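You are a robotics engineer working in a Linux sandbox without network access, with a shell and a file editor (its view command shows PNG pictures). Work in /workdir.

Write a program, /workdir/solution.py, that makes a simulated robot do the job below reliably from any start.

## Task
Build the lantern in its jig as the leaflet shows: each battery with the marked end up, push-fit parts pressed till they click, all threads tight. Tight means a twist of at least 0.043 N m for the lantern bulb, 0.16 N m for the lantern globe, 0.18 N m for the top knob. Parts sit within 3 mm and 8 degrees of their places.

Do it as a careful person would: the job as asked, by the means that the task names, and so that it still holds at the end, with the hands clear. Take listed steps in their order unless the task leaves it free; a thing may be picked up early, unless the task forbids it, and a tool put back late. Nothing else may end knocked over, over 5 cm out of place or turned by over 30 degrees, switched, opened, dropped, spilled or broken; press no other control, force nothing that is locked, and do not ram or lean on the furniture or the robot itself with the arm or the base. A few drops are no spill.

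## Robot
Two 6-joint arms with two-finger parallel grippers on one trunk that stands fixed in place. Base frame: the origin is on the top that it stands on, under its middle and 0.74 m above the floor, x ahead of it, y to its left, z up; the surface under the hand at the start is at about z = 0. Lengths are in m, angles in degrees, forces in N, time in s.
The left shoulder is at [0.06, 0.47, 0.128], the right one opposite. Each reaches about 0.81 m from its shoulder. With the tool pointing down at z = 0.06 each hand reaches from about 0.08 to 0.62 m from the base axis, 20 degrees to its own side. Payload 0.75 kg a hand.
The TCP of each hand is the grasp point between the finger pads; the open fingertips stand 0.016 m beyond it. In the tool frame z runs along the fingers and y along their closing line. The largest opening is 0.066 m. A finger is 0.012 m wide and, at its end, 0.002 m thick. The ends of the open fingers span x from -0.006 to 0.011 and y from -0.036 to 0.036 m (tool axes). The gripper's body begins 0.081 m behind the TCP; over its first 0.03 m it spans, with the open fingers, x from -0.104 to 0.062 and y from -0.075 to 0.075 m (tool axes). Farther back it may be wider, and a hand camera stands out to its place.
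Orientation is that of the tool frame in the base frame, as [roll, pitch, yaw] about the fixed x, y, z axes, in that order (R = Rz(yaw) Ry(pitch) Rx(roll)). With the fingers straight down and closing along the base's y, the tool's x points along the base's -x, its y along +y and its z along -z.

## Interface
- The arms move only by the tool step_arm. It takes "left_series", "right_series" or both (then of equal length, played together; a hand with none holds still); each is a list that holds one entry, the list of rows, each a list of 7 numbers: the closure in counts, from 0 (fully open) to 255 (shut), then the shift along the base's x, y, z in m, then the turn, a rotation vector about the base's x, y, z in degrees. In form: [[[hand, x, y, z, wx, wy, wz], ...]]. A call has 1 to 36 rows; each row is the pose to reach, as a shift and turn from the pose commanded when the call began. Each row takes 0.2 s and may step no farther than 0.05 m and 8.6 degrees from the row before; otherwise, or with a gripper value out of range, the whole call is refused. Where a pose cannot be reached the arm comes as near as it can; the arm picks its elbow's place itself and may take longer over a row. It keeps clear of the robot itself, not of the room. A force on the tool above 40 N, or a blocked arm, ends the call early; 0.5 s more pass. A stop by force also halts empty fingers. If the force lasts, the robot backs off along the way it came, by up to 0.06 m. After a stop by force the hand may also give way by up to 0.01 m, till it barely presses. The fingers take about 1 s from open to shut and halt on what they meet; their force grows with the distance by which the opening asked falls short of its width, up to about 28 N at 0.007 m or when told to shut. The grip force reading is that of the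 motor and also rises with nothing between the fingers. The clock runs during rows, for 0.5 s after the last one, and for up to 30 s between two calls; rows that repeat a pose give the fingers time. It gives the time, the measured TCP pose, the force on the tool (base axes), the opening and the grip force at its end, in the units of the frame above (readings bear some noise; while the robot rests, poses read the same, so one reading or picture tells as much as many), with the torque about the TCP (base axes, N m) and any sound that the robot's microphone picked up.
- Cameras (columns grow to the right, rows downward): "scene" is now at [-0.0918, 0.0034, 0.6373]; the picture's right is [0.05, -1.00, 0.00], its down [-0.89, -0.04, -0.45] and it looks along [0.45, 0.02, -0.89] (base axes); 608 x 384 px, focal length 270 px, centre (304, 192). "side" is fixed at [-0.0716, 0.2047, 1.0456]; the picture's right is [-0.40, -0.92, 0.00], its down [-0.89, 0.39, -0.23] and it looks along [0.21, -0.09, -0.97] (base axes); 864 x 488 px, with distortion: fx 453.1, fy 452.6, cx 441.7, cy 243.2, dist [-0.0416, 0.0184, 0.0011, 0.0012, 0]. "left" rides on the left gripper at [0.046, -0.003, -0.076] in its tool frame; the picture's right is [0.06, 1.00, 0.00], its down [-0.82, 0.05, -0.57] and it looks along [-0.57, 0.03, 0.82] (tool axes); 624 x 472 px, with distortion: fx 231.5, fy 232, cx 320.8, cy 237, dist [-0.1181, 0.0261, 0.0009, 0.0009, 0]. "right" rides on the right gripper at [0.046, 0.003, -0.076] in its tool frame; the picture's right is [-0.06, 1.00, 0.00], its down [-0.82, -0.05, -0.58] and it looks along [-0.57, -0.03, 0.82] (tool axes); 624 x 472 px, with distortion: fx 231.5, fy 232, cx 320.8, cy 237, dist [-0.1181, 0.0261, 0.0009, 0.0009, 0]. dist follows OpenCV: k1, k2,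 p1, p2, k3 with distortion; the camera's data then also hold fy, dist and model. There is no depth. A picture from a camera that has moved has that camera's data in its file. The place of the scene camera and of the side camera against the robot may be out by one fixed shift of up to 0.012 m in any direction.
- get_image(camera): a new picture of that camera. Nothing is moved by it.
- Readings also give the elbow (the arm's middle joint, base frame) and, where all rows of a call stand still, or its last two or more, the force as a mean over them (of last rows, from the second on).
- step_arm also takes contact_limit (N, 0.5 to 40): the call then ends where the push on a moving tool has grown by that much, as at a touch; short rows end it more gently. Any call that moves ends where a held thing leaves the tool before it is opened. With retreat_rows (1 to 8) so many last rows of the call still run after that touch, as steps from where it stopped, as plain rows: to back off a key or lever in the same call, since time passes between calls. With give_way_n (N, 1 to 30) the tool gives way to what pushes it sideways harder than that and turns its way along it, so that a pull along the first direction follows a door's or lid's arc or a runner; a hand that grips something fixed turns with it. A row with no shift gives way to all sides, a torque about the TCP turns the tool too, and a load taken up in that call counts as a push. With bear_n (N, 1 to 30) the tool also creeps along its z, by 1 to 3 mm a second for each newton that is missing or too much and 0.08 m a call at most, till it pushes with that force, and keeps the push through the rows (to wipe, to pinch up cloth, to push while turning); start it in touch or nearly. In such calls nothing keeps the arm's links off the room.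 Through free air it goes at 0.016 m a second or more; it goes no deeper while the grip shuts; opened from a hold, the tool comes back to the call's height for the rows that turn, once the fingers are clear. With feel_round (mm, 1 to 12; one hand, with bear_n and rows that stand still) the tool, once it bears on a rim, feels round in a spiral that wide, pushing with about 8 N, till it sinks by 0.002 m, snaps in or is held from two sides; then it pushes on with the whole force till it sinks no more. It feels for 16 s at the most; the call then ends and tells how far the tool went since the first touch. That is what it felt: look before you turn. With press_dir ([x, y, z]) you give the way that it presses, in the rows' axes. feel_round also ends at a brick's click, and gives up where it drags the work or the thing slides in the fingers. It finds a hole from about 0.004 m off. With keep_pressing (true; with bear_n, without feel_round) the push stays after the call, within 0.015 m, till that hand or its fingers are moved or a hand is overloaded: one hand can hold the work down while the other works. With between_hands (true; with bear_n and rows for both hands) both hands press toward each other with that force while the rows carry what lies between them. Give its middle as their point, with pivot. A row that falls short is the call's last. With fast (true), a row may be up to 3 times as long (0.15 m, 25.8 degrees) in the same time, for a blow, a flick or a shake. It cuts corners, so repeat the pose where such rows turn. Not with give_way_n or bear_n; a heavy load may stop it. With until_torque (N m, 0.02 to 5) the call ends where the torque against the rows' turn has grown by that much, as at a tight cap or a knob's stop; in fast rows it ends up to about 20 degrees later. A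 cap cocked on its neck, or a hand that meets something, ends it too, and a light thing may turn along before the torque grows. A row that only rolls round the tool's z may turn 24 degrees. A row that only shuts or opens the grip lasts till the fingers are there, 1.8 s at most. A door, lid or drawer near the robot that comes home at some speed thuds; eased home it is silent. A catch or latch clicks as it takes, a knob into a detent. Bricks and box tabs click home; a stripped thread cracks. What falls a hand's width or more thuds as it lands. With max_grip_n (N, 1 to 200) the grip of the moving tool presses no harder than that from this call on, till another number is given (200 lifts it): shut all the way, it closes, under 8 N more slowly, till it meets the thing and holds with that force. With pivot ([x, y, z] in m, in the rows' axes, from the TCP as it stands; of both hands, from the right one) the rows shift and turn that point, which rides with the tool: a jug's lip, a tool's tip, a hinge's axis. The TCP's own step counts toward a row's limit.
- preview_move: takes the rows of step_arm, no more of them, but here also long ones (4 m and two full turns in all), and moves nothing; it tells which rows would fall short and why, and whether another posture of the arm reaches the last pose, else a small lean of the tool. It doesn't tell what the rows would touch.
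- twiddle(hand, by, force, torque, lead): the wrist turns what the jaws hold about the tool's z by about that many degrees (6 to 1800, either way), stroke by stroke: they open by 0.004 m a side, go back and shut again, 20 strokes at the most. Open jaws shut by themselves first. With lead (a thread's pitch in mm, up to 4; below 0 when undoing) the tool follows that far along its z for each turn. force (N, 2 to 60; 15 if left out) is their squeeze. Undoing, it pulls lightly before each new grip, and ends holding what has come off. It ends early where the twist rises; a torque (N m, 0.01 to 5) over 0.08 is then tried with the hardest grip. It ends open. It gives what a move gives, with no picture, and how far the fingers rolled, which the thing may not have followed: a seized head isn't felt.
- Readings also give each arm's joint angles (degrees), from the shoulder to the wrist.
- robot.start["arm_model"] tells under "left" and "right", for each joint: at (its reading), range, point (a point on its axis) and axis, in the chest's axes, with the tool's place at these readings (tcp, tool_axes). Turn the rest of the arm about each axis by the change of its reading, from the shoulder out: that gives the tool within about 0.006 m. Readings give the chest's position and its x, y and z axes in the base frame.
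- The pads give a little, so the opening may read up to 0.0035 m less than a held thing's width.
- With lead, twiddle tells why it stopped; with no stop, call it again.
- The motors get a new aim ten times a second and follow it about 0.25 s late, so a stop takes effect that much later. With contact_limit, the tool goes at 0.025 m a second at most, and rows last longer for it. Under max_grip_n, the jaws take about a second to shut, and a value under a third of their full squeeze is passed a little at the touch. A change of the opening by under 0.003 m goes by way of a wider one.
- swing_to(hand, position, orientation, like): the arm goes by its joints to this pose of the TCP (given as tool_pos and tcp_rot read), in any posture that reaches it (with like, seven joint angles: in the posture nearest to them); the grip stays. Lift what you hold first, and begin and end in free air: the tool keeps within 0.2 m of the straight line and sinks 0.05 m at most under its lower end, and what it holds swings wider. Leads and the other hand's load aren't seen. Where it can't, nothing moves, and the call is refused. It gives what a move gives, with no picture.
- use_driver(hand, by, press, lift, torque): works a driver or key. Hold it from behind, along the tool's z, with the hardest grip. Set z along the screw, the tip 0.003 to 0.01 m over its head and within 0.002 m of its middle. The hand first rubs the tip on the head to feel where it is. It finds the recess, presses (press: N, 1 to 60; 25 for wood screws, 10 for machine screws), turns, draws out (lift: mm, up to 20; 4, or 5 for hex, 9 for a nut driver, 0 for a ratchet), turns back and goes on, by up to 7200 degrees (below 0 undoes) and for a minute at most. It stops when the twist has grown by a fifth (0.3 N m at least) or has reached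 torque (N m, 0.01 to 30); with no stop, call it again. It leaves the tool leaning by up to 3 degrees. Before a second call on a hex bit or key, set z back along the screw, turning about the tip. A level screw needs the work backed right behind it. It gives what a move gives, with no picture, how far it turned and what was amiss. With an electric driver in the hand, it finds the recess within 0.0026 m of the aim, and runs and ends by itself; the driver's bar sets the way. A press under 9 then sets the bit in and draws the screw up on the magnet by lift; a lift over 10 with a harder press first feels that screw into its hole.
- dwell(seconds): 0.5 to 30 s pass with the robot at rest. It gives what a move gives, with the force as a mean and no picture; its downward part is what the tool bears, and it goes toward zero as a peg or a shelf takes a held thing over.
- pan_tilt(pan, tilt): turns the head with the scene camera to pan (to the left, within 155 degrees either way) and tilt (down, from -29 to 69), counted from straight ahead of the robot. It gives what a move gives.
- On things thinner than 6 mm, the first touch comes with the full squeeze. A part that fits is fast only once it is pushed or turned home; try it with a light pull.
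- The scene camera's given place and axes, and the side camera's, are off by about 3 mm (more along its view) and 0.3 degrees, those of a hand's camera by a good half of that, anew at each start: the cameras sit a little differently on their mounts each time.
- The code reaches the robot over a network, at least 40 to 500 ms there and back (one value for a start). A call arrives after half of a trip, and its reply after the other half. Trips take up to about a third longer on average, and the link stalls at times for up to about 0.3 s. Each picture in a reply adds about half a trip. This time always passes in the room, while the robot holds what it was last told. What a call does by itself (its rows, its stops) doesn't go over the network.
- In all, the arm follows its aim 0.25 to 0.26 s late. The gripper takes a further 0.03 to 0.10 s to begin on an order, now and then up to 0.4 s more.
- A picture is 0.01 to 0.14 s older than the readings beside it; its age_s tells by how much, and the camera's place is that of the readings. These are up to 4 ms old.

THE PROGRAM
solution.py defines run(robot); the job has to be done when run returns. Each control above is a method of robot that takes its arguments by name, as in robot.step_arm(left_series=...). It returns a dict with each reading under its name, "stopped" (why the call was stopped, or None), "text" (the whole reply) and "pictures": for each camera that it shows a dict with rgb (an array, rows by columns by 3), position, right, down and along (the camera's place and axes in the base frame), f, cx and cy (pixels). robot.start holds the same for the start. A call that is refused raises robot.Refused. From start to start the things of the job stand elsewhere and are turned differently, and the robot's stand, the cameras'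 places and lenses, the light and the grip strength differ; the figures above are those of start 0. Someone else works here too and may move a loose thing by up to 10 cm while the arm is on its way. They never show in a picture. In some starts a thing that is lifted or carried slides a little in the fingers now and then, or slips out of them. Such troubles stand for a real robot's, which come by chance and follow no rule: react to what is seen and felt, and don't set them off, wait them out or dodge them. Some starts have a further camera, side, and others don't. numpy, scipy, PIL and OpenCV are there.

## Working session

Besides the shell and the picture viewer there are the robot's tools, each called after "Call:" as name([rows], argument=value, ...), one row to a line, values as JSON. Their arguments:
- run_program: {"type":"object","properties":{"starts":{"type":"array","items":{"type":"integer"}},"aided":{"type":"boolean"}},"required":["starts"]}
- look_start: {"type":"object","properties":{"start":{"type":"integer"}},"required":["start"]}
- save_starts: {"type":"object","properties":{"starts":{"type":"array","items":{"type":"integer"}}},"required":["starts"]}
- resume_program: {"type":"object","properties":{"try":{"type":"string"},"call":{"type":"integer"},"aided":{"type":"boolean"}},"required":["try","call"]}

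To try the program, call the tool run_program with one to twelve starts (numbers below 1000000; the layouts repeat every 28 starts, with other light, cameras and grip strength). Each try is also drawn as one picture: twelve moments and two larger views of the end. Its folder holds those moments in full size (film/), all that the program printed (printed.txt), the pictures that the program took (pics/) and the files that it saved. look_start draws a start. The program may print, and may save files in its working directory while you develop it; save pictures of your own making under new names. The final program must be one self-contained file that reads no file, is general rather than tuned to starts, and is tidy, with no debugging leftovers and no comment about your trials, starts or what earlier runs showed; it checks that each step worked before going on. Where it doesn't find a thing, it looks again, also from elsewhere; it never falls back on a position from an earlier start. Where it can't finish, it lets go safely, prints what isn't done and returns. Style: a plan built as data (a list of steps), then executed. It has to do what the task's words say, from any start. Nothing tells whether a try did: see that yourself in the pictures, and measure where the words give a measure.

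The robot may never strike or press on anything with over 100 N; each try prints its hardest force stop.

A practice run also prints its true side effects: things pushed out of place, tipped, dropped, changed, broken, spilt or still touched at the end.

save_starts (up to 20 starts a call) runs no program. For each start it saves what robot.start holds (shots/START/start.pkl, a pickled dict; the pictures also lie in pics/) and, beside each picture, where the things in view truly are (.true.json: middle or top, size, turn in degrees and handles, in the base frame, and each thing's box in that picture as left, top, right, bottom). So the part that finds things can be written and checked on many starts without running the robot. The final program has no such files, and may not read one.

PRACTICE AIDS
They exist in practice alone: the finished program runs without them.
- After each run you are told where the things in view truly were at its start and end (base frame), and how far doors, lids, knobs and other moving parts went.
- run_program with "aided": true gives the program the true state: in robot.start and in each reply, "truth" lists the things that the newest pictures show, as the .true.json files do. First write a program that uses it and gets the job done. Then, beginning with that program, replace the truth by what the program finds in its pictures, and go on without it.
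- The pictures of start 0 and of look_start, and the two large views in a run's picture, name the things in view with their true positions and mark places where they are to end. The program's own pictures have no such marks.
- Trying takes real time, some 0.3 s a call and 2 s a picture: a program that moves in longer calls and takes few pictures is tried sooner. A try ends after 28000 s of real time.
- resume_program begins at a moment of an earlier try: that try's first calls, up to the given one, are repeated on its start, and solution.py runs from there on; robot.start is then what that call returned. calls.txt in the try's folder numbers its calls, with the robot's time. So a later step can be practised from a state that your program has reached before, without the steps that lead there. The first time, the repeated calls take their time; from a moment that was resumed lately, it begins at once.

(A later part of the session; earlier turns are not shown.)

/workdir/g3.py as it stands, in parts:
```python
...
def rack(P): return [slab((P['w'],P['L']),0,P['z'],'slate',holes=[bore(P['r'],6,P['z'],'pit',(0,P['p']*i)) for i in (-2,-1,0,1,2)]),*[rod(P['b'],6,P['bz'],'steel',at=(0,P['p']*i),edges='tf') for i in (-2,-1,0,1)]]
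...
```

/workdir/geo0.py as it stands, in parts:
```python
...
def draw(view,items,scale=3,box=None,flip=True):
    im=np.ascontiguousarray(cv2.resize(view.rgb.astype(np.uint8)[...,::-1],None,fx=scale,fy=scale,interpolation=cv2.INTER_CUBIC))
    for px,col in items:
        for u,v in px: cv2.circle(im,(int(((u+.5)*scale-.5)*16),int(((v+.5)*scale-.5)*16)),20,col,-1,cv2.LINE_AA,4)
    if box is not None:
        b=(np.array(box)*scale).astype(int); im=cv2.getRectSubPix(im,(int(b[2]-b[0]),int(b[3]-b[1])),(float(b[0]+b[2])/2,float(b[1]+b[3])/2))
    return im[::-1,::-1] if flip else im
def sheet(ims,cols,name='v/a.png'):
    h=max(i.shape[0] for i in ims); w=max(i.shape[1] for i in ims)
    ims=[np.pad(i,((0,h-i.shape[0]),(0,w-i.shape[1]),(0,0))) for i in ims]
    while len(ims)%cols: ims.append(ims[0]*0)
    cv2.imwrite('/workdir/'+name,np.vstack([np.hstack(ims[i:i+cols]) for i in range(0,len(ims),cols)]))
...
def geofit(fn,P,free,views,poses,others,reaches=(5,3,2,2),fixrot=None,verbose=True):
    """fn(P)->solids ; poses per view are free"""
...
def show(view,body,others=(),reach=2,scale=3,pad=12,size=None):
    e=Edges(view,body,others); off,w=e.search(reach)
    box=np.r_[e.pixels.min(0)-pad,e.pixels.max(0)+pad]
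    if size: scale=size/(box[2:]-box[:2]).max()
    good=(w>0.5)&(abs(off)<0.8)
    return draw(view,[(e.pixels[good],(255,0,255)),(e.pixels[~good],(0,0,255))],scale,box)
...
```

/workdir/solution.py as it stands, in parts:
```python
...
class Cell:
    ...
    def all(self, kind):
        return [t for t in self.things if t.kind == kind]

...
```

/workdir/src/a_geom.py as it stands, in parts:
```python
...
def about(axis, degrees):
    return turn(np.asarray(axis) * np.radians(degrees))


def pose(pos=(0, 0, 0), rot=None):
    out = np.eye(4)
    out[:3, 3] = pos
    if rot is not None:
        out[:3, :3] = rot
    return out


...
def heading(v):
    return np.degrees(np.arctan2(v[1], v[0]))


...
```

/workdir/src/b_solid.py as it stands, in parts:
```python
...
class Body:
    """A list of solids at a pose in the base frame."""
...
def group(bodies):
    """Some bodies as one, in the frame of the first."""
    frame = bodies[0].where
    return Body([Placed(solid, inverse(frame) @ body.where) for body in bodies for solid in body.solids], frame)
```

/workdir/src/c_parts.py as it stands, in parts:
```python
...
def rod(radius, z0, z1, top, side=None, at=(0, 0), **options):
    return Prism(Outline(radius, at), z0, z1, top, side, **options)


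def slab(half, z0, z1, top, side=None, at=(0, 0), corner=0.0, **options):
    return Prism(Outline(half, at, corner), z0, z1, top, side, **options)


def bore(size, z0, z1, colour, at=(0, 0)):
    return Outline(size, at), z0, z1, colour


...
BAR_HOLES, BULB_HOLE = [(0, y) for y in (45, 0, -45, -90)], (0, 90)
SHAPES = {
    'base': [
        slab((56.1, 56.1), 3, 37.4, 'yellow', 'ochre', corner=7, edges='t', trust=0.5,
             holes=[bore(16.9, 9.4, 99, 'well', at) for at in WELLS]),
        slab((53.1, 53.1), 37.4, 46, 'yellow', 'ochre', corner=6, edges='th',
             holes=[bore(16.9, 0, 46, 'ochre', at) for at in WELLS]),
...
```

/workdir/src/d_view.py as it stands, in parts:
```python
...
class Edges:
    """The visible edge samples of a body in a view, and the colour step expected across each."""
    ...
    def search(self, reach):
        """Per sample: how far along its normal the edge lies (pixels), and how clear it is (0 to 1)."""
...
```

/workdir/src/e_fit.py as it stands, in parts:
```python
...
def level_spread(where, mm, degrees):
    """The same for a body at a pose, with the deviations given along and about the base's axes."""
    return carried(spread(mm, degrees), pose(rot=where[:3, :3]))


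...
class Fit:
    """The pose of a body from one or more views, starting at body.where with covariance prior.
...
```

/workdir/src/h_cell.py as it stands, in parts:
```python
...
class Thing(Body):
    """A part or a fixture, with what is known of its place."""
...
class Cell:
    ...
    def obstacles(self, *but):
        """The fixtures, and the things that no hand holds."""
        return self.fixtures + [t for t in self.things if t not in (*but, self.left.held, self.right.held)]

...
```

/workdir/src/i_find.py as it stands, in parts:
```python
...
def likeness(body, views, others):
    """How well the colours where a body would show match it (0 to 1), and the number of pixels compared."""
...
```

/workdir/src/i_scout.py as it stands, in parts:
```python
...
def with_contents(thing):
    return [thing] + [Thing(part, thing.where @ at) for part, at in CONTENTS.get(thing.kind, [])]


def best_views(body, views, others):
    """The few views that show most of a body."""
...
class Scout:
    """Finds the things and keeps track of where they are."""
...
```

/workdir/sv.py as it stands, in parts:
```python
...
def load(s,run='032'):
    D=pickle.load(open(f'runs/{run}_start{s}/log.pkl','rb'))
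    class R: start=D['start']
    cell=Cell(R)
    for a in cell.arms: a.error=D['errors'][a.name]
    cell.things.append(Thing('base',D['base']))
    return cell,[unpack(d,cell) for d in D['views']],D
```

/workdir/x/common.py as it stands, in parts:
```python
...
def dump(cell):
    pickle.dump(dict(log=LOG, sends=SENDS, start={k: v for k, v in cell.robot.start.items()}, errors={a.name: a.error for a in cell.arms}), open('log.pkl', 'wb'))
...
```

```bash
cd /workdir && cat x/work.py; cat x/dev.py x/s1.py sv.py t7.py pr.sh
```

```text
SEATS = {'disc': (0, 0, 71.3), 'cover': (0, 0, 37.4)}
def level_spread(where, mm, degrees): return carried(spread(np.array(mm), np.array(degrees)), pose(rot=where[:3, :3]))
def lantern(cell):
    base = cell.all('base')[0]
    return base, [t for t in cell.things if t.fitted or t is base]
def refit(cell, v):
    base, members = lantern(cell)
    group = Body([Placed(s, inverse(base.where) @ t.where) for t in members for s in t.solids], base.where)
    others, v.others, v.doubt = v.others, [b for b in v.others if all(b is not t for t in members)], spread(.5, .2)
    f = Fit(group, [v], spread(np.array([.5, .5, .1]), np.array([.05, .05, .4])), reaches=(4, 2.5, 2)); v.others = others
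    print('  lantern', f.step[:3] / MM, np.degrees(f.step[3:]), 'seen', gap(base.where, f.seen_at[0]) * np.r_[[1e3] * 3, [57] * 3], 'agree %.2f' % f.agreement, f.count)
    move = f.where @ inverse(base.where)
    for t in members: t.where = move @ t.where
    return f.seen_at[0]

def in_hand(cell, arm, tag='', prior=None):
    v = cell.look(arm); keep(v, 'hand ' + arm.held.kind); v.doubt = spread(0, 0); before = arm.in_hand
    body = [b for b in v.others if b.solids is arm.held.solids][0]
    f = Fit(body, [v], spread(np.array([1.5, 1.5, 1]), 1.5) if prior is None else prior); arm.in_hand = inverse(arm.tool) @ f.where; body.where = f.where
    print('  in hand', tag, (arm.in_hand[:3, 3] - before[:3, 3]) / MM, np.degrees(before[:3, :3] @ f.step[3:]), 'agree %.2f' % f.agreement, f.count, 'sd', (np.sqrt(np.diag(f.cov)) * np.r_[[1e3] * 3, [57] * 3]), 'w %.1f' % (arm.width / MM))
    return v

def pick(cell, thing, g):
    arm, hold, part = g.arm, g.hold.in_hand, PARTS[thing.kind]; thing.where = g.source
    arm.closure = 255 * (1 - opening_for(thing.kind, 6) / FULL_OPENING)
    tool = thing.where @ inverse(hold); above = top_of(thing) + 22 * MM - apply(tool, TIP_CORNERS)[:, 2].min()
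    cell.travel(arm, arm.posture(shifted(tool, Z * above)))
    v = cell.look(arm); keep(v, 'over ' + thing.kind)
    f = Fit(thing, [v], level_spread(thing.where, (3, 3, .4), (.3, .3, 3) if thing.where[2, 3] < .003 or thing.kind not in ('bar', 'handle') else (2, 2, 2)))
    print('  over', thing.where[:3, :3] @ f.step[:3] / MM, np.degrees(thing.where[:3, :3] @ f.step[3:]), 'agree %.2f' % f.agreement, f.count)
    if f.agreement < .45:
        at, score = slid_to_match(v, thing, 150); print('  ! moved', (at - thing.where)[:3, 3] / MM, score); thing.where = at
        f = Fit(thing, [v], level_spread(thing.where, (8, 8, .4), (.3, .3, 10)), reaches=(12, 8, 6, 4, 2)); thing.where = f.where
        return False
    thing.where = f.where; grasp = thing.where @ inverse(hold); n = cell.robot.n
    arm.settle(shifted(grasp, Z * (above - 17 * MM)), across=1.0 * MM, height=3 * MM)
    if above > .04: arm.straight(shifted(grasp, Z * 4 * MM))
    arm.settle(grasp, across=1.0 * MM, height=0.8 * MM); say(arm, grasp, ' at %d' % (cell.robot.n - n))
    arm.grip(0); say(arm, grasp, ' grip')
    assert abs(arm.width / MM - part.width) < 5, 'missed'
    arm.held, arm.in_hand = thing, inverse(arm.tool) @ thing.where
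    arm.in_hand[1, 3] -= apply(arm.in_hand, (0, 0, apply(inverse(hold), PAD)[2]))[1]
    st = arm.straight(shifted(arm.tool, Z * .035))
    if st: raise Trouble(st)
    in_hand(cell, arm, 'lifted')
    return True

def goal_for(g, seat, h):
    now = g.arm.in_hand
    if PARTS[g.arm.held.kind].period: return shifted(seat, Z * h * MM) @ inverse(now)
    rot = seat[:3, :3] @ g.hold.in_hand[:3, :3].T
    rot = swing((rot @ now[:3, :3])[:, 2], seat[:3, 2]) @ rot
    return pose(seat[:3, 3] + Z * h * MM - rot @ now[:3, 3], rot)

def foot(g):
    down = 0 if g.target[2, 2] > .5 else 1 if g.target[2, 2] < -.5 else .5
    return np.array([0, 0, down * PARTS[g.arm.held.kind].top * MM])
def height(g, seat): return (apply(g.arm.tool @ g.arm.in_hand, foot(g)) - apply(seat, foot(g))) / MM

def bring(cell, g, on_lantern):
    arm, seat, entry, clear = g.arm, g.target, g.place.entry, g.place.clear
    base = cell.all('base')[0]; rel = inverse(base.where) @ seat
    cell.travel(arm, arm.posture(goal_for(g, seat, clear + 18)))
    n = cell.robot.n; tip = apply(arm.in_hand, foot(g))
    if entry:
        if clear > entry + 15: in_hand(cell, arm, 'high')
        arm.settle(goal_for(g, seat, clear + 8), tip, across=1.5 * MM, height=3 * MM)
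        assert abs(arm.width / MM - PARTS[arm.held.kind].width) < 4
        if clear > entry + 5: arm.straight(goal_for(g, seat, entry + 8))
    v = in_hand(cell, arm, 'above'); tip = apply(arm.in_hand, foot(g))
    if on_lantern: seat = refit(cell, v) @ rel
    ok = arm.settle(goal_for(g, seat, entry + 2.5), tip, across=(.7 if entry else 2) * MM); print('  aligned', ok, cell.robot.n - n, height(g, seat), 'F', arm.force)
    return seat

def lower(g, seat, hs, **o):
    for h in hs:
        g.arm.straight(goal_for(g, seat, h), free=False, **o); print('   to', h, height(g, seat), 'F', g.arm.force)
def bear(g, seat, n, **o):
    t0 = g.arm.robot.clock; g.arm.bear(n, **o); print('   bear', n, o, height(g, seat), g.arm.force, '%.1fs' % (g.arm.robot.clock - t0))

def release(cell, g, seat, fitted=True):
    arm = g.arm; thing = arm.held
    arm.grip(opening_for(thing.kind, 2.5 if g.place.entry else 5)); arm.held = None; thing.where = seat
    up = max(top_of(t) for t in [thing] + lantern(cell)[1] * fitted) + 15 * MM - apply(arm.tool, TIP_CORNERS)[:, 2].min()
    arm.straight(shifted(arm.tool, Z * up), free=False)
    after(cell, arm, thing, fitted)
def after(cell, arm, thing, fitted=True):
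    v = cell.look(arm); keep(v, 'after ' + thing.kind)
    f = Fit(thing, [v], level_spread(thing.where, (1.5, 1.5, 3), (2, 2, 2))); print('  after', thing.where[:3, :3] @ f.step[:3] / MM, np.degrees(thing.where[:3, :3] @ f.step[3:]), 'agree %.2f' % f.agreement, f.count)
    thing.fitted = fitted
    if not fitted: thing.where = shifted(thing.where, (f.where - thing.where)[:3, 3] * (1, 1, 0))

NAMES = dict(battery='large battery', disc='contact disc', cone='reflector cone', tube='diffuser tube', gasket='globe gasket', hood='lantern hood', washer='sealing washer', cover='battery cover',
             button='switch button', bulb='lantern bulb', globe='lantern globe', bar='guard bar', knob='top knob', handle='handle')
def refind(cell, thing):
    tr = cell.robot.get_image(camera='scene')['truth']; tr = tr['things'] if isinstance(tr, dict) else tr
    c = [t for t in tr if NAMES[thing.kind] in t['name']]; mid = lambda t: apply(t.where, (0, 0, PARTS[t.kind].top / 2 * MM))
    c = max(c, key=lambda c: min([np.linalg.norm(np.array(c['centre']) - mid(t)) for t in cell.all(thing.kind) if t is not thing], default=0))
    print('  ! refound', c); at = np.array(c['centre']) + (.0078, .001, 0); top = PARTS[thing.kind].top * MM
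    assert c['tilt'] < 10 or c['tilt'] > 170
    thing.where = pose((at[0], at[1], 0), about(Z, heading(thing.where[:3, 0]))) if c['tilt'] < 10 else pose((at[0], at[1], top), OVER)

def fetch(cell, thing, at, entry, clear=0, leans=LEANS, rot=None):
    """all legs; ends holding the thing aligned over its seat"""
    base = cell.all('base')[0]
    for leg in range(8):
        goal = Place(base.where @ pose(np.array(at) * MM, rot), entry, clear, leans)
        r = Router(cell, thing); g = r.first_grasp(goal)
        print('plan', thing.kind, g.arm.name, 'lean', g.hold.lean, 'cost %.2f' % r.cost, 'to', g.target[:3, 3] / MM, 'call', cell.robot.n)
        park(cell, cell.other(g.arm))
        try:
            if not pick(cell, thing, g):
                park(cell, g.arm); refind(cell, thing); continue
            seat = bring(cell, g, g.place is goal)
        except Trouble as e:
            if 'left the tool' not in str(e): raise
            g.arm.held = None; g.arm.grip(.05); g.arm.straight(shifted(g.arm.tool, Z * .08)); cell.things.remove(thing); park(cell, g.arm); cell.things.append(thing); refind(cell, thing); continue
        if g.place is goal: return g, seat
        lower(g, seat, ((g.place.entry - 4, 2) if g.place.entry else ()) + (-1.5,)); release(cell, g, seat, False)
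def free(cell, kind): return [t for t in cell.all(kind) if not t.fitted][0]
def get(cell, kind, i=0): return cell.all(kind)[i]
def save_held(cell, name, g, seat):
    cell.extra = (g.arm.name, tuple(g.hold), g.source, g.target, g.place.__dict__, seat); save_state(cell, name)
def load_held(robot, run, name):
    cell = load_state(robot, run, name); arm, hold, source, target, place, seat = cell.extra
    return cell, Grasp(getattr(cell, arm), Hold(*hold), source, target, Place(**place)), seat
def twiddle(g, seat, **o):
    arm = g.arm; t0 = arm.robot.clock; q = arm.q
    arm.read(arm.robot.twiddle(hand=arm.name, **o)); arm.forget_command()
    print('   twiddle', o, height(g, seat), 'F', arm.force, 'M', arm.reply[arm.name + '_moment'], 'w %.1f' % (arm.width / MM), 'dq', np.degrees(arm.q - q), '%.0fs' % (arm.robot.clock - t0))
def poke(cell, arm, at, width, forces, yaw=None):
    arm.closure = 255 * (1 - width / FULL_OPENING); arm.send([arm.command] * 4)
    yaw = heading(at - arm.link.shoulder) if yaw is None else yaw
    rot = tool_down(yaw); tool = pose(at - rot @ (np.array([3, 0, 16.3]) * MM), rot)
    cell.travel(arm, arm.posture(shifted(tool, Z * .04))); arm.settle(shifted(tool, Z * .003), across=1 * MM)
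    for n in forces:
        arm.bear(n, rows=8); print('   poke', n, arm.miss(tool) / MM, arm.force)
    arm.straight(shifted(arm.tool, Z * .04), free=False)
def truth(cell, kind, cam='scene'):
    tr = cell.robot.get_image(camera=cam)['truth']; tr = tr['things'] if isinstance(tr, dict) else tr
    return [(t['centre'], t['yaw'], t['tilt']) for t in tr if NAMES[kind] in t['name']]
def regrip(cell, arm, thing, width):
    arm.closure = 255 * (1 - min(width, FULL_OPENING) / FULL_OPENING); arm.send([arm.command] * 4)
    at = thing.where[:3, 3] + Z * (PARTS[thing.kind].tips + 16) * MM
    tool = pose(at, tool_down(heading(at - arm.link.shoulder)))
    cell.travel(arm, arm.posture(shifted(tool, Z * .07))); arm.settle(shifted(tool, Z * .025)); arm.settle(tool); return tool
def curve(cell, arm, thing, torques, force=15, lead=1.5):
    tool = regrip(cell, arm, thing, (PARTS[thing.kind].width + 10) * MM)
    print('  yaw', truth(cell, thing.kind, arm.name))
    for tq in torques:
        arm.read(arm.robot.twiddle(hand=arm.name, by=90, lead=lead, torque=tq, force=force)); arm.forget_command()
        print('  tq', tq, truth(cell, thing.kind, arm.name), arm.miss(tool) / MM, 'q6 %.0f w %.1f' % (np.degrees(arm.q[5]), arm.width / MM))
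        if 'crack' in arm.reply['text']: break
        arm.closure = 255 * (1 - arm.width / FULL_OPENING); arm.settle(tool)

import pickle, time
np.set_printoptions(precision=1, suppress=True, linewidth=200)
VIEWS = []
def packed(view):
    d = {k: v for k, v in view.__dict__.items() if k not in ('smooth', 'arm', 'hands', 'rgb', 'hues', 'usable')}
    d['rgb'] = view.rgb.astype(np.uint8); d['arm_name'] = getattr(getattr(view, 'arm', None), 'name', None); d['width'] = getattr(view, 'width', None)
    return d

CAL = {'left': [(-.05,-.05,.19,0,0,0),(0,.2,.24,-45,45,25),(-.1,.05,.19,45,45,0),(.1,.2,.24,0,25,-25),(-.1,0,.19,90,45,0),(-.2,.15,.24,0,45,25),(0,.1,.19,0,45,0),(-.1,.2,.24,0,45,-25)],
 'right': [(-.05,-.1,.24,0,25,25),(-.1,-.1,.19,-45,45,0),(.05,-.25,.24,45,45,0),(-.05,-.2,.24,45,45,-25),(0,-.15,.24,-90,-25,25),(-.05,-.05,.19,0,45,0),(.05,-.25,.24,0,45,25),(-.15,-.2,.24,45,25,-25)]}
def vantage(cell, arm, point, aside):
    yaw = heading(np.r_[point, 0] - arm.link.shoulder) + aside
    for lean, height in product((0, 15, 30), (0.27, 0.31)):
        rot = tool_down(yaw, lean)
        eye = np.r_[point, 0] + about(Z, yaw) @ about(Y, -lean - 13) @ Z * height / np.cos(np.radians(lean + 13))
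        q = arm.posture(pose(eye - rot @ arm.mount[:3, 3], rot), margin=0.05)
        if q is not None and cell.room(arm, [q]) > 0.03: return q
def run(robot):
    cell = Cell(robot); out = dict(views=[], start=robot.start, truth={})
    def note(v):
        v.width = v.arm.width; out['views'].append(packed(v))
    get = robot.get_image
    class R:
        def __getattr__(s, n): return getattr(robot, n)
        def get_image(s, **k):
            r = get(**k); tr = r.get('truth', []); tr = tr['things'] if isinstance(tr, dict) else tr
            for t in tr: out['truth'][t['name'], tuple(t.get('centre', t.get('top', ())))] = t
            return r
    cell.robot = R()
    try:
        v = cell.picture('scene', cell.arms)
        score, where = Chart([v], cell.fixtures[1:]).matches(Thing('base', pose()), range(-40, 41, 10), 1)[0]
        base = Thing('base', where); base.where = Fit(base, [v], spread((8, 8, .1), (.05, .05, 6))).where; cell.things.append(base)
        cell.fixtures += [Body([slab((340, 600), 0, 125, 'table', at=(300, -100))], pose()), Body([slab((20, 700), 0, 300, 'white')], pose((base.where[0, 3] + .2, -.1, 0), about(Y, 15)))]
        cal = Calibration(cell, base)
        for arm in cell.arms:
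            cell.park(cell.other(arm)); az = heading(base.where[:3, 3] - arm.link.shoulder); oks = ''
            for dx, dy, z, yaw, lean, roll in CAL[arm.name]:
                for up in (0, 0.02, 0.04, 0.06, 0.08):
                    q = arm.posture(pose(base.where[:3, 3] * [1, 1, 0] + (dx, dy, z + up), tool_down(az + yaw, lean, roll)))
                    if q is not None and cell.room(arm, [q]) > 0.03: break
                else:
                    oks += 's'; continue
                cell.travel(arm, q); v = cell.look(arm); note(v); v.doubt = spread(0, 0); oks += '01'[cal.add(v)]
            print(arm.name, oks, np.degrees(arm.error[:7]), arm.error[7:10] / MM, base.where[:3, 3] / MM, np.round(cal.misfits, 1)[-8:])
            for point in {'left': [(.5, .42), (.3, .42), (.45, .15), (.25, .25), (.25, .05), (.07, .27), (.1, .12)], 'right': [(.45, -.05), (.52, -.25), (.32, -.27), (.25, -.1), (.12, -.25), (.1, -.08)]}[arm.name]:
                q = vantage(cell, arm, point, 0)
                if q is None: print('no vantage', point); continue
                cell.travel(arm, q); v = cell.look(arm); note(v)
        cell.park(cell.right); out['scene'] = packed(cell.picture('scene', cell.arms)); print('clock', cell.right.reply['clock'])
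    finally:
        out['errors'] = {a.name: a.error for a in cell.arms}; out['base'] = base.where
        pickle.dump(out, open('log.pkl', 'wb'))
from geo0 import *
NAMES = dict(battery='large battery', disc='contact disc', cone='reflector cone', tube='diffuser tube', gasket='globe gasket', hood='lantern hood', washer='sealing washer', cover='battery cover',
             button='switch button', bulb='lantern bulb', globe='lantern globe', bar='guard bar', knob='top knob', handle='carrying handle', rack='bar holder', stand='handle', base='lantern tub', leaflet='lantern leaflet')
def unpack(d,cell=None):
    v=View.__new__(View); v.__dict__.update(d); v.rgb=d['rgb'].astype(np.float32); v.smooth=cv2.GaussianBlur(v.rgb,(0,0),.7); v.hands=[]; v.traits=None; v.lattices={}
    if d.get('arm_name') and cell:
        v.arm=a=getattr(cell,d['arm_name']); v.where=a.camera_at(v.q); v.hands=[Body(finger_shape(v.width),a.tool_at(v.q))]; v.doubt=spread(.7,.3)
    return v
def load(s,run='032'):
    D=pickle.load(open(f'runs/{run}_start{s}/log.pkl','rb'))
    class R: start=D['start']
    cell=Cell(R)
    for a in cell.arms: a.error=D['errors'][a.name]
    cell.things.append(Thing('base',D['base']))
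    return cell,[unpack(d,cell) for d in D['views']],D
from sv import *
for s in map(int,sys.argv[1:]):
    cell,views,D=load(s); T=list(D['truth'].values()); sc=Scout(cell); t0=time.time()
    cell.fixtures.append(Body([slab((270, 250), 0, 60, 'table', at=(380, -690)), slab((60, 220), 0, 280, 'white', at=(590, -760))], pose(Y * D['base'][1, 3])))
    sc.missing=[Thing(k,pose()) for r in ROUNDS for k in r for _ in range({'battery':4,'bar':0,'handle':0}.get(k,1))]
    sc.search(list(sc.missing),views,1,upright_only=True); out=[]
    for t in cell.things:
        tr=np.array([x['centre'][:2] for x in T if x['name']==NAMES[t.kind]] or [[np.nan,9]]); d=np.linalg.norm(tr-t.where[:2,3],axis=1).min()
        o=cell.obstacles(t); vs=best_views(t,views,o); f=Fit(t,vs,level_spread(t.where,2,1),o)
        if t.kind!='base': out.append('%s%s %.2f/%.2f'%(t.kind[:4],' X' if d>.014 else '',f.agreement,min([likeness(t,[v],o)[0] for v in vs] or [9]))+('@%d'%heading(t.where[:,0]) if t.kind in ('cover','rack','hood') else ''))
    print(s,'missing',[t.kind for t in sc.missing],' '.join(out),'%.0fs'%(time.time()-t0))
#!/bin/bash
grep -v "^ at\|^ grip\|^==" /workdir/runs/$1*/printed.txt | sed 's/ sd \[.*\]//' | cut -c1-${4:-140} | sed -n "${2:-1},${3:-60}p"
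```

View /workdir/start0/pics/000_scene.png

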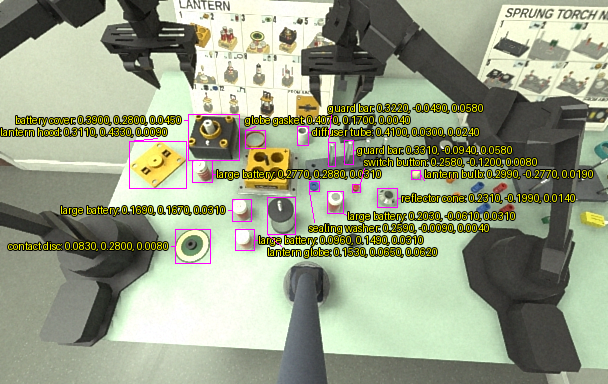

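```bash
cd /workdir && cat geo0.py | head -80; cat x/e12.py x/e14.py | head -120
```

```text
import sys,pickle,copy,time
import glob
for f in sorted(glob.glob('/workdir/src/[a-y]_*.py')): exec(compile(open(f).read(),f,'exec'))
np.set_printoptions(precision=2,suppress=True,linewidth=200)
def tool_pose(r,h): return pose(r[h+'_tool_pos'],Rotation.from_euler('xyz',r[h+'_tcp_rot'],degrees=True).as_matrix())
def fingers(w):
    out=[]
    for s in (-1,1):
        h=w*500
        out.append(Hull([(x,s*(h+y),z) for x,y,z in [(-6.5,-.3,16.5),(11.5,-.3,16.5),(-6.5,3,16.5),(11.5,3,16.5),(-22,-.3,-45),(17,-.3,-45),(-22,26,-45),(17,26,-45)]],'finger'))
    return out
def draw(view,items,scale=3,box=None,flip=True):
    im=np.ascontiguousarray(cv2.resize(view.rgb.astype(np.uint8)[...,::-1],None,fx=scale,fy=scale,interpolation=cv2.INTER_CUBIC))
    for px,col in items:
        for u,v in px: cv2.circle(im,(int(((u+.5)*scale-.5)*16),int(((v+.5)*scale-.5)*16)),20,col,-1,cv2.LINE_AA,4)
    if box is not None:
        b=(np.array(box)*scale).astype(int); im=cv2.getRectSubPix(im,(int(b[2]-b[0]),int(b[3]-b[1])),(float(b[0]+b[2])/2,float(b[1]+b[3])/2))
    return im[::-1,::-1] if flip else im
def sheet(ims,cols,name='v/a.png'):
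    h=max(i.shape[0] for i in ims); w=max(i.shape[1] for i in ims)
    ims=[np.pad(i,((0,h-i.shape[0]),(0,w-i.shape[1]),(0,0))) for i in ims]
    while len(ims)%cols: ims.append(ims[0]*0)
    cv2.imwrite('/workdir/'+name,np.vstack([np.hstack(ims[i:i+cols]) for i in range(0,len(ims),cols)]))
from scipy.optimize import least_squares
def fit_one(view,body,others=(),reaches=(8,5,3,2),shift=30,prior=(0.02,0.1)):
    """move the body only (6 dof)"""
    b0=body.where.copy()
    if shift:
        e=Edges(view,body,others); s,sc=e.best_shift(shift)
        c=apply(body.where,e.points.mean(0)); px=view.project(c); d=np.linalg.norm(c-view.eye)
        Rr=swing(view.rays(px),view.rays(px+s))
        body.where=pose(view.eye)@pose(rot=Rr)@pose(-view.eye)@body.where
    b0=body.where.copy()
    for reach in reaches:
        e=Edges(view,body,others); off,w=e.search(reach); tgt=e.pixels+off[:,None]*e.normals
        def f(x):
            T=nudged(b0,x); return np.r_[w*((view.project(apply(T,e.points))-tgt)*e.normals).sum(1),x[:3]/prior[0],x[3:]/prior[1]]
        s=least_squares(f,gap(b0,body.where),loss='cauchy',f_scale=reach/5,x_scale=[1e-3]*3+[1e-2]*3)
        body.where=nudged(b0,s.x)
    return e,tgt,w,s.fun[:-6]
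def geofit(fn,P,free,views,poses,others,reaches=(5,3,2,2),fixrot=None,verbose=True):
    """fn(P)->solids ; poses per view are free"""
    P=dict(P)
    for reach in reaches:
        H=np.zeros((len(free)+6*len(views),)*2); obs=[]
        for k,v in enumerate(views):
            b=Body(fn(P),poses[k]); full=b.edges(v.eye)[0]
            e=Edges(v,b,others[k]); off,w=e.search(reach); tgt=e.pixels+off[:,None]*e.normals
            idx=[np.argmin(((full-p)**2).sum(1)) for p in e.points]
            dP=[]
            for n in free:
                Q=dict(P); Q[n]+=0.01; dP.append((Body(fn(Q),poses[k]).edges(v.eye)[0][idx]-e.points)/0.01)
            obs.append((e,tgt,w,np.array(dP)))
        x=np.zeros(len(H))
        for it in range(6):
            H[:]=0; g=np.zeros(len(H)); allr=[]
            for k,(v,(e,tgt,w,dP)) in enumerate(zip(views,obs)):
                ii=np.r_[np.arange(len(free)),len(free)+6*k+np.arange(6)]
                def f(y): return ((v.project(apply(nudged(poses[k],y[-6:]),e.points+np.tensordot(y[:-6],dP,1)))-tgt)*e.normals).sum(1)
                y=x[ii]; r=f(y); J=np.array([(f(y+1e-6*np.eye(len(y))[j])-r)/1e-6 for j in range(len(y))]).T
                ww=w/(1+(r/(0.25*reach))**2); H[np.ix_(ii,ii)]+=J.T@(J*ww[:,None]); g[ii]+=J.T@(ww*r); allr.append(r[w>0.5])
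            lam=np.r_[np.full(len(free),0.05),np.tile([1/0.01**2]*3+[fixrot or 1/0.1**2]*3,len(views))]
            x-=np.linalg.solve(H+np.diag(lam),g+lam*x)
        for j,n in enumerate(free): P[n]+=x[j]
        for k in range(len(views)): poses[k]=nudged(poses[k],x[len(free)+6*k:][:6])
    sd=np.sqrt(np.diag(np.linalg.inv(H+np.diag(lam))))*0.4
    if verbose: print(' '.join('%s=%.2f(%.2f)'%(n,P[n],sd[j]) for j,n in enumerate(free)),' med res %.2f'%np.median(abs(np.concatenate(allr))))
    return P
def show(view,body,others=(),reach=2,scale=3,pad=12,size=None):
    e=Edges(view,body,others); off,w=e.search(reach)
    box=np.r_[e.pixels.min(0)-pad,e.pixels.max(0)+pad]
    if size: scale=size/(box[2:]-box[:2]).max()
    good=(w>0.5)&(abs(off)<0.8)
    return draw(view,[(e.pixels[good],(255,0,255)),(e.pixels[~good],(0,0,255))],scale,box)
def load_views(run,tag=None):
    L,M,st=pickle.load(open(f'/workdir/runs/{run}/log.pkl','rb')); out=[]
    for t,c,r,p in L:
        if tag and t!=tag: continue
        v=View(p['pictures'][c]); v.cam=c; v.r=r; v.tag=t
        if c in('left','right'):

def zs(cell):
    tr = cell.robot.get_image(camera='scene')['truth']; tr = tr['things'] if isinstance(tr, dict) else tr
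    print('  ', [(t['name'].split()[-1], round(t['centre'][2] * 1000), round(t['yaw']), t['tilt']) for t in tr if abs(t['centre'][0] - .295) < .06 and abs(t['centre'][1] - .115) < .06])
    return tr
def run(robot):
    cell = load_state(robot, '027', 'knob'); L = cell.left; L.closure = 255; cell.robot.n = 753
    zs(cell)
    t0 = L.tool
    for h in (8, 12, 16, 22):
        L.straight(shifted(t0, Z * h * MM), free=False); print(L.force, L.tool[2, 3]); zs(cell)

def yaws(cell):
    tr = cell.robot.get_image(camera='scene')['truth']; tr = tr['things'] if isinstance(tr, dict) else tr
    return [(t['name'].split()[-1], round(t['yaw'])) for t in tr if t['name'].split()[-1] in ('knob', 'hood', 'globe', 'tub')]
def roll(L, deg, step, **o):
    c = L.command.copy(); n = int(np.ceil(abs(deg) / step))
    st = L.send([c + np.r_[0, 0, 0, 0, 0, np.radians(deg) * (i + 1) / n] for i in range(n)], **o)
    print('roll', deg, 'q6 %.1f lag %.1f' % (np.degrees(L.q[5]), np.degrees(L.command[5] - L.q[5])), 'M', L.reply['left_moment'], 'F', L.force, 'w %.1f g %.1f' % (L.width / MM, L.reply['left_gripper_force']), end=' ')
    return st
def run(robot):
    cell = load_state(robot, '027', 'knob'); L = cell.left; knob = get(cell, 'knob'); cell.robot.n = 741
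    L.closure = 255 * (1 - .042 / FULL_OPENING)
    at = knob.where[:3, 3] * (1, 1, 0) + Z * .2365
    q = L.q.copy(); q[5] = np.radians(160); L.follow([q]); tool = pose(at, swing(L.tool[:3, 2], -Z) @ L.tool[:3, :3]); print(L.settle(tool, across=.5 * MM))
    L.grip(0, max_grip_n=7); say(L, tool, 'grip'); print(yaws(cell))
    for i in range(3):
        roll(L, -100, 20); print(yaws(cell))
    L.grip(.042, max_grip_n=200)
    q = L.q.copy(); q[5] = np.radians(60); L.follow([q]); tool = pose(at, swing(L.tool[:3, 2], -Z) @ L.tool[:3, :3]); print(L.settle(tool, across=.5 * MM))
    L.grip(0); say(L, tool, 'grip'); print(yaws(cell))
    for i in range(12):
        roll(L, -6, 3); print(yaws(cell))
    L.grip(.042); print(yaws(cell))
```

```bash
cd /workdir && cat > t8.py <<'EOF'
from sv import *
for s in map(int,sys.argv[1:]):
    cell,views,D=load(s); T=list(D['truth'].values()); sc=Scout(cell); t0=time.time()
    cell.fixtures.append(Body([slab((270, 250), 0, 60, 'table', at=(380, -690)), slab((60, 220), 0, 280, 'white', at=(590, -760))], pose(Y * D['base'][1, 3])))
    sc.missing=[Thing(k,pose()) for k in ('cover','hood','rack')]
    sc.search(list(sc.missing),views,1,upright_only=True); out=[]
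    tr=np.array([x['centre'][:2] for x in T if x['name']=='guard bar'])
    for t in cell.things:
        if t.kind in NEARLY_SYMMETRIC:
            o=[x for x in cell.obstacles(t) if getattr(x,'kind','')!='bar']; row=[]
            for a in range(0,360,NEARLY_SYMMETRIC[t.kind]):
                w=t.where@pose(rot=about(Z,a)); parts=with_contents(Thing(t.kind,w)); body=group(parts); vs=best_views(body,views,o)
                f=Fit(body,vs,level_spread(w,(3,3,.5),(.3,.3,5)),o,reaches=(4,2.5,2))
                ex=''
                if t.kind=='rack':
                    ex=' d%.0f'%(1000*cdist(tr,[p.where[:2,3] for p in parts[1:]]).min(1).max())
                    ex+=' '+' '.join('%.2f'%Fit(p,best_views(p,views,o),level_spread(p.where,(2,2,.5),1),o,reaches=(3,2)).agreement for p in parts[1:])
                row.append('%.2f/%.2f%s'%(f.agreement,likeness(body,vs,o)[0],ex))
            print(s,t.kind,' | '.join(row))
EOF
(python3 t8.py 1 9 18 > v/o1.txt &  python3 t8.py 22 11 13 > v/o2.txt; wait); cat v/o1.txt v/o2.txt
```

```text
1 cover 0.95/0.88 | 0.92/0.87 | 0.92/0.87 | 0.92/0.87
1 hood 0.97/0.91 | 0.79/0.84 | 0.97/0.91 | 0.79/0.84
1 rack 0.44/0.78 d3 0.21 0.17 0.32 0.12 | 0.56/0.77 d3 0.32 0.17 0.21 0.15
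9 cover 0.96/0.86 | 0.93/0.86 | 0.93/0.86 | 0.93/0.85
9 hood 0.96/0.90 | 0.79/0.85 | 0.96/0.90 | 0.79/0.85
9 rack 0.38/0.78 d5 0.21 0.23 0.37 0.14 | 0.53/0.74 d5 0.37 0.23 0.21 0.21
18 cover 0.96/0.87 | 0.92/0.86 | 0.92/0.86 | 0.92/0.86
18 hood 0.97/0.90 | 0.81/0.85 | 0.97/0.90 | 0.81/0.85
18 rack 0.44/0.75 d3 0.32 0.12 0.34 0.11 | 0.54/0.77 d3 0.34 0.12 0.32 0.25
22 cover 0.97/0.86 | 0.93/0.85 | 0.93/0.86 | 0.93/0.85
22 hood 0.95/0.81 | 0.76/0.75 | 0.95/0.81 | 0.76/0.75
22 rack 0.47/0.67 d1 0.43 0.32 0.12 0.19 | 0.49/0.73 d1 0.12 0.32 0.43 0.03
11 cover 0.96/0.87 | 0.92/0.86 | 0.92/0.87 | 0.93/0.86
11 hood 0.98/0.89 | 0.81/0.84 | 0.98/0.89 | 0.81/0.84
11 rack 0.50/0.77 d1 0.46 0.32 0.43 0.15 | 0.62/0.76 d1 0.43 0.32 0.46 0.29
13 cover 0.96/0.87 | 0.92/0.86 | 0.92/0.86 | 0.92/0.86
13 hood 0.94/0.90 | 0.79/0.84 | 0.94/0.90 | 0.79/0.84
13 rack 0.61/0.75 d2 0.20 0.33 0.46 0.38 | 0.44/0.69 d2 0.46 0.33 0.20 0.05
```

```bash
cd /workdir && cat > t9.py <<'EOF'
from sv import *
ims=[]
for s in map(int,sys.argv[1:]):
    cell,views,D=load(s); sc=Scout(cell)
    sc.missing=[Thing(k,pose()) for k in ('rack',)]
    sc.search(list(sc.missing),views,1,upright_only=True)
    t=cell.all('rack')[0]; body=group(with_contents(t)); o=cell.fixtures
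    for v in best_views(body,views,o)[:2]:
        e=Edges(v,body,o); box=np.r_[e.pixels.min(0)-12,e.pixels.max(0)+12]; sc_=380/(box[2:]-box[:2]).max()
        ims+= [draw(v,[],sc_,box), show(v,body,o,size=380)]
sheet(ims,4)
EOF
python3 t9.py 1 22 13
```

```text
(no output)
```

View /workdir/v/a.png

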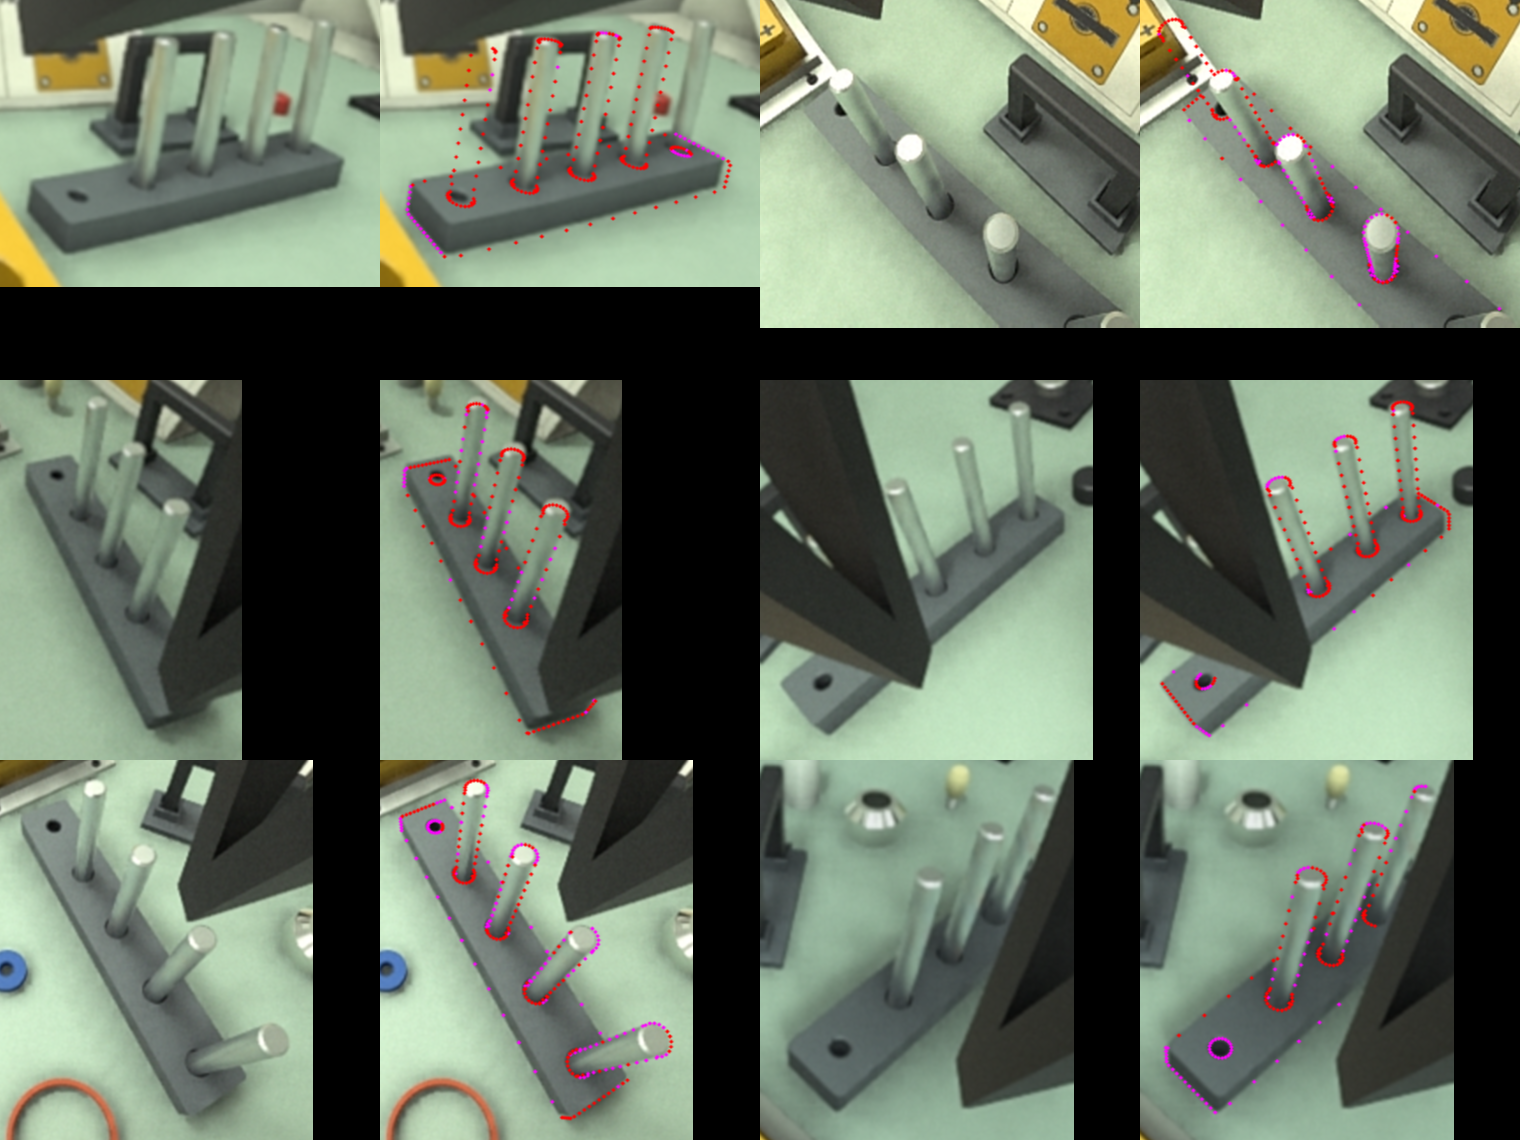

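```bash
cd /workdir && cat > t9.py <<'EOF'
from sv import *
SHAPES['bar']=[rod(5.95, 0, 103.5, 'mirror','any')]
def fn(P):
    return [slab((P['w'], P['l']), 0, P['h'], 'slate', holes=[bore(P['r'], 6, 21, 'pit', (0,y*P['p']/45)) for _,y in BAR_HOLES] + [bore(P['rb'], 6, 21, 'pit', (0,P['yb']))])]+[rod(P['rr'],6,P['top'],'mirror','any',at=(0,y*P['p']/45),edges='tf') for _,y in BAR_HOLES]
V=[];PS=[]
for s in (1,9,18,22,11,13):
    cell,views,D=load(s); sc=Scout(cell)
    sc.missing=[Thing(k,pose()) for k in ('rack',)]
    sc.search(list(sc.missing),views,1,upright_only=True)
    t=cell.all('rack')[0]; print(s,heading(t.where[:3,0]))
    if abs(heading(t.where[:3,0]))>90: t.where=t.where@pose(rot=about(Z,180))
    body=group(with_contents(t)); o=cell.fixtures
    vs=best_views(body,views,o); f=Fit(body,vs,level_spread(t.where,(3,3,.5),(.3,.3,5)),o); print(f.agreements)
    V+=vs; PS+=f.seen_at
pickle.dump(([{k:x for k,x in v.__dict__.items() if k not in('arm',)} for v in V],PS),open('v/rack.pkl','wb'))
P=dict(w=19.9,l=110,h=20,r=7.3,p=45,rb=5.7,yb=90,rr=5.95,top=109.5)
P=geofit(fn,P,['w','l','h','rb','yb','top','rr'],V,PS,[[] for v in V],reaches=(4,3,2,2))
sheet([show(v,Body(fn(P),w),[],size=380) for v,w in list(zip(V,PS))[:12]],4)
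EOF
python3 t9.py
```

```text
1 6.313553433806447
[0.7510663891024691, 0.7613066631689189, 0.7972485372943086]
9 0.49796842781198275
[0.7567151748761247, 0.7880670351030599, 0.7820194712970255]
18 -0.261684840808631
[0.799355781823525, 0.7795415399530178, 0.8341014657604545]
22 -13.066846991884995
[0.8275648536172258, 0.8707025838158385, 0.5738156894408045]
11 11.161626650647355
[0.7497279424354681, 0.8248224869556409, 0.7394766125289634]
13 -4.795605157237439
[0.7716009110143761, 0.8410870090404325, 0.7884479291221896]
w=19.45(0.04) l=109.15(0.08) h=21.07(0.12) rb=5.29(1.79) yb=90.11(1.79) top=108.66(0.17) rr=5.94(0.01)  med res 0.25
```

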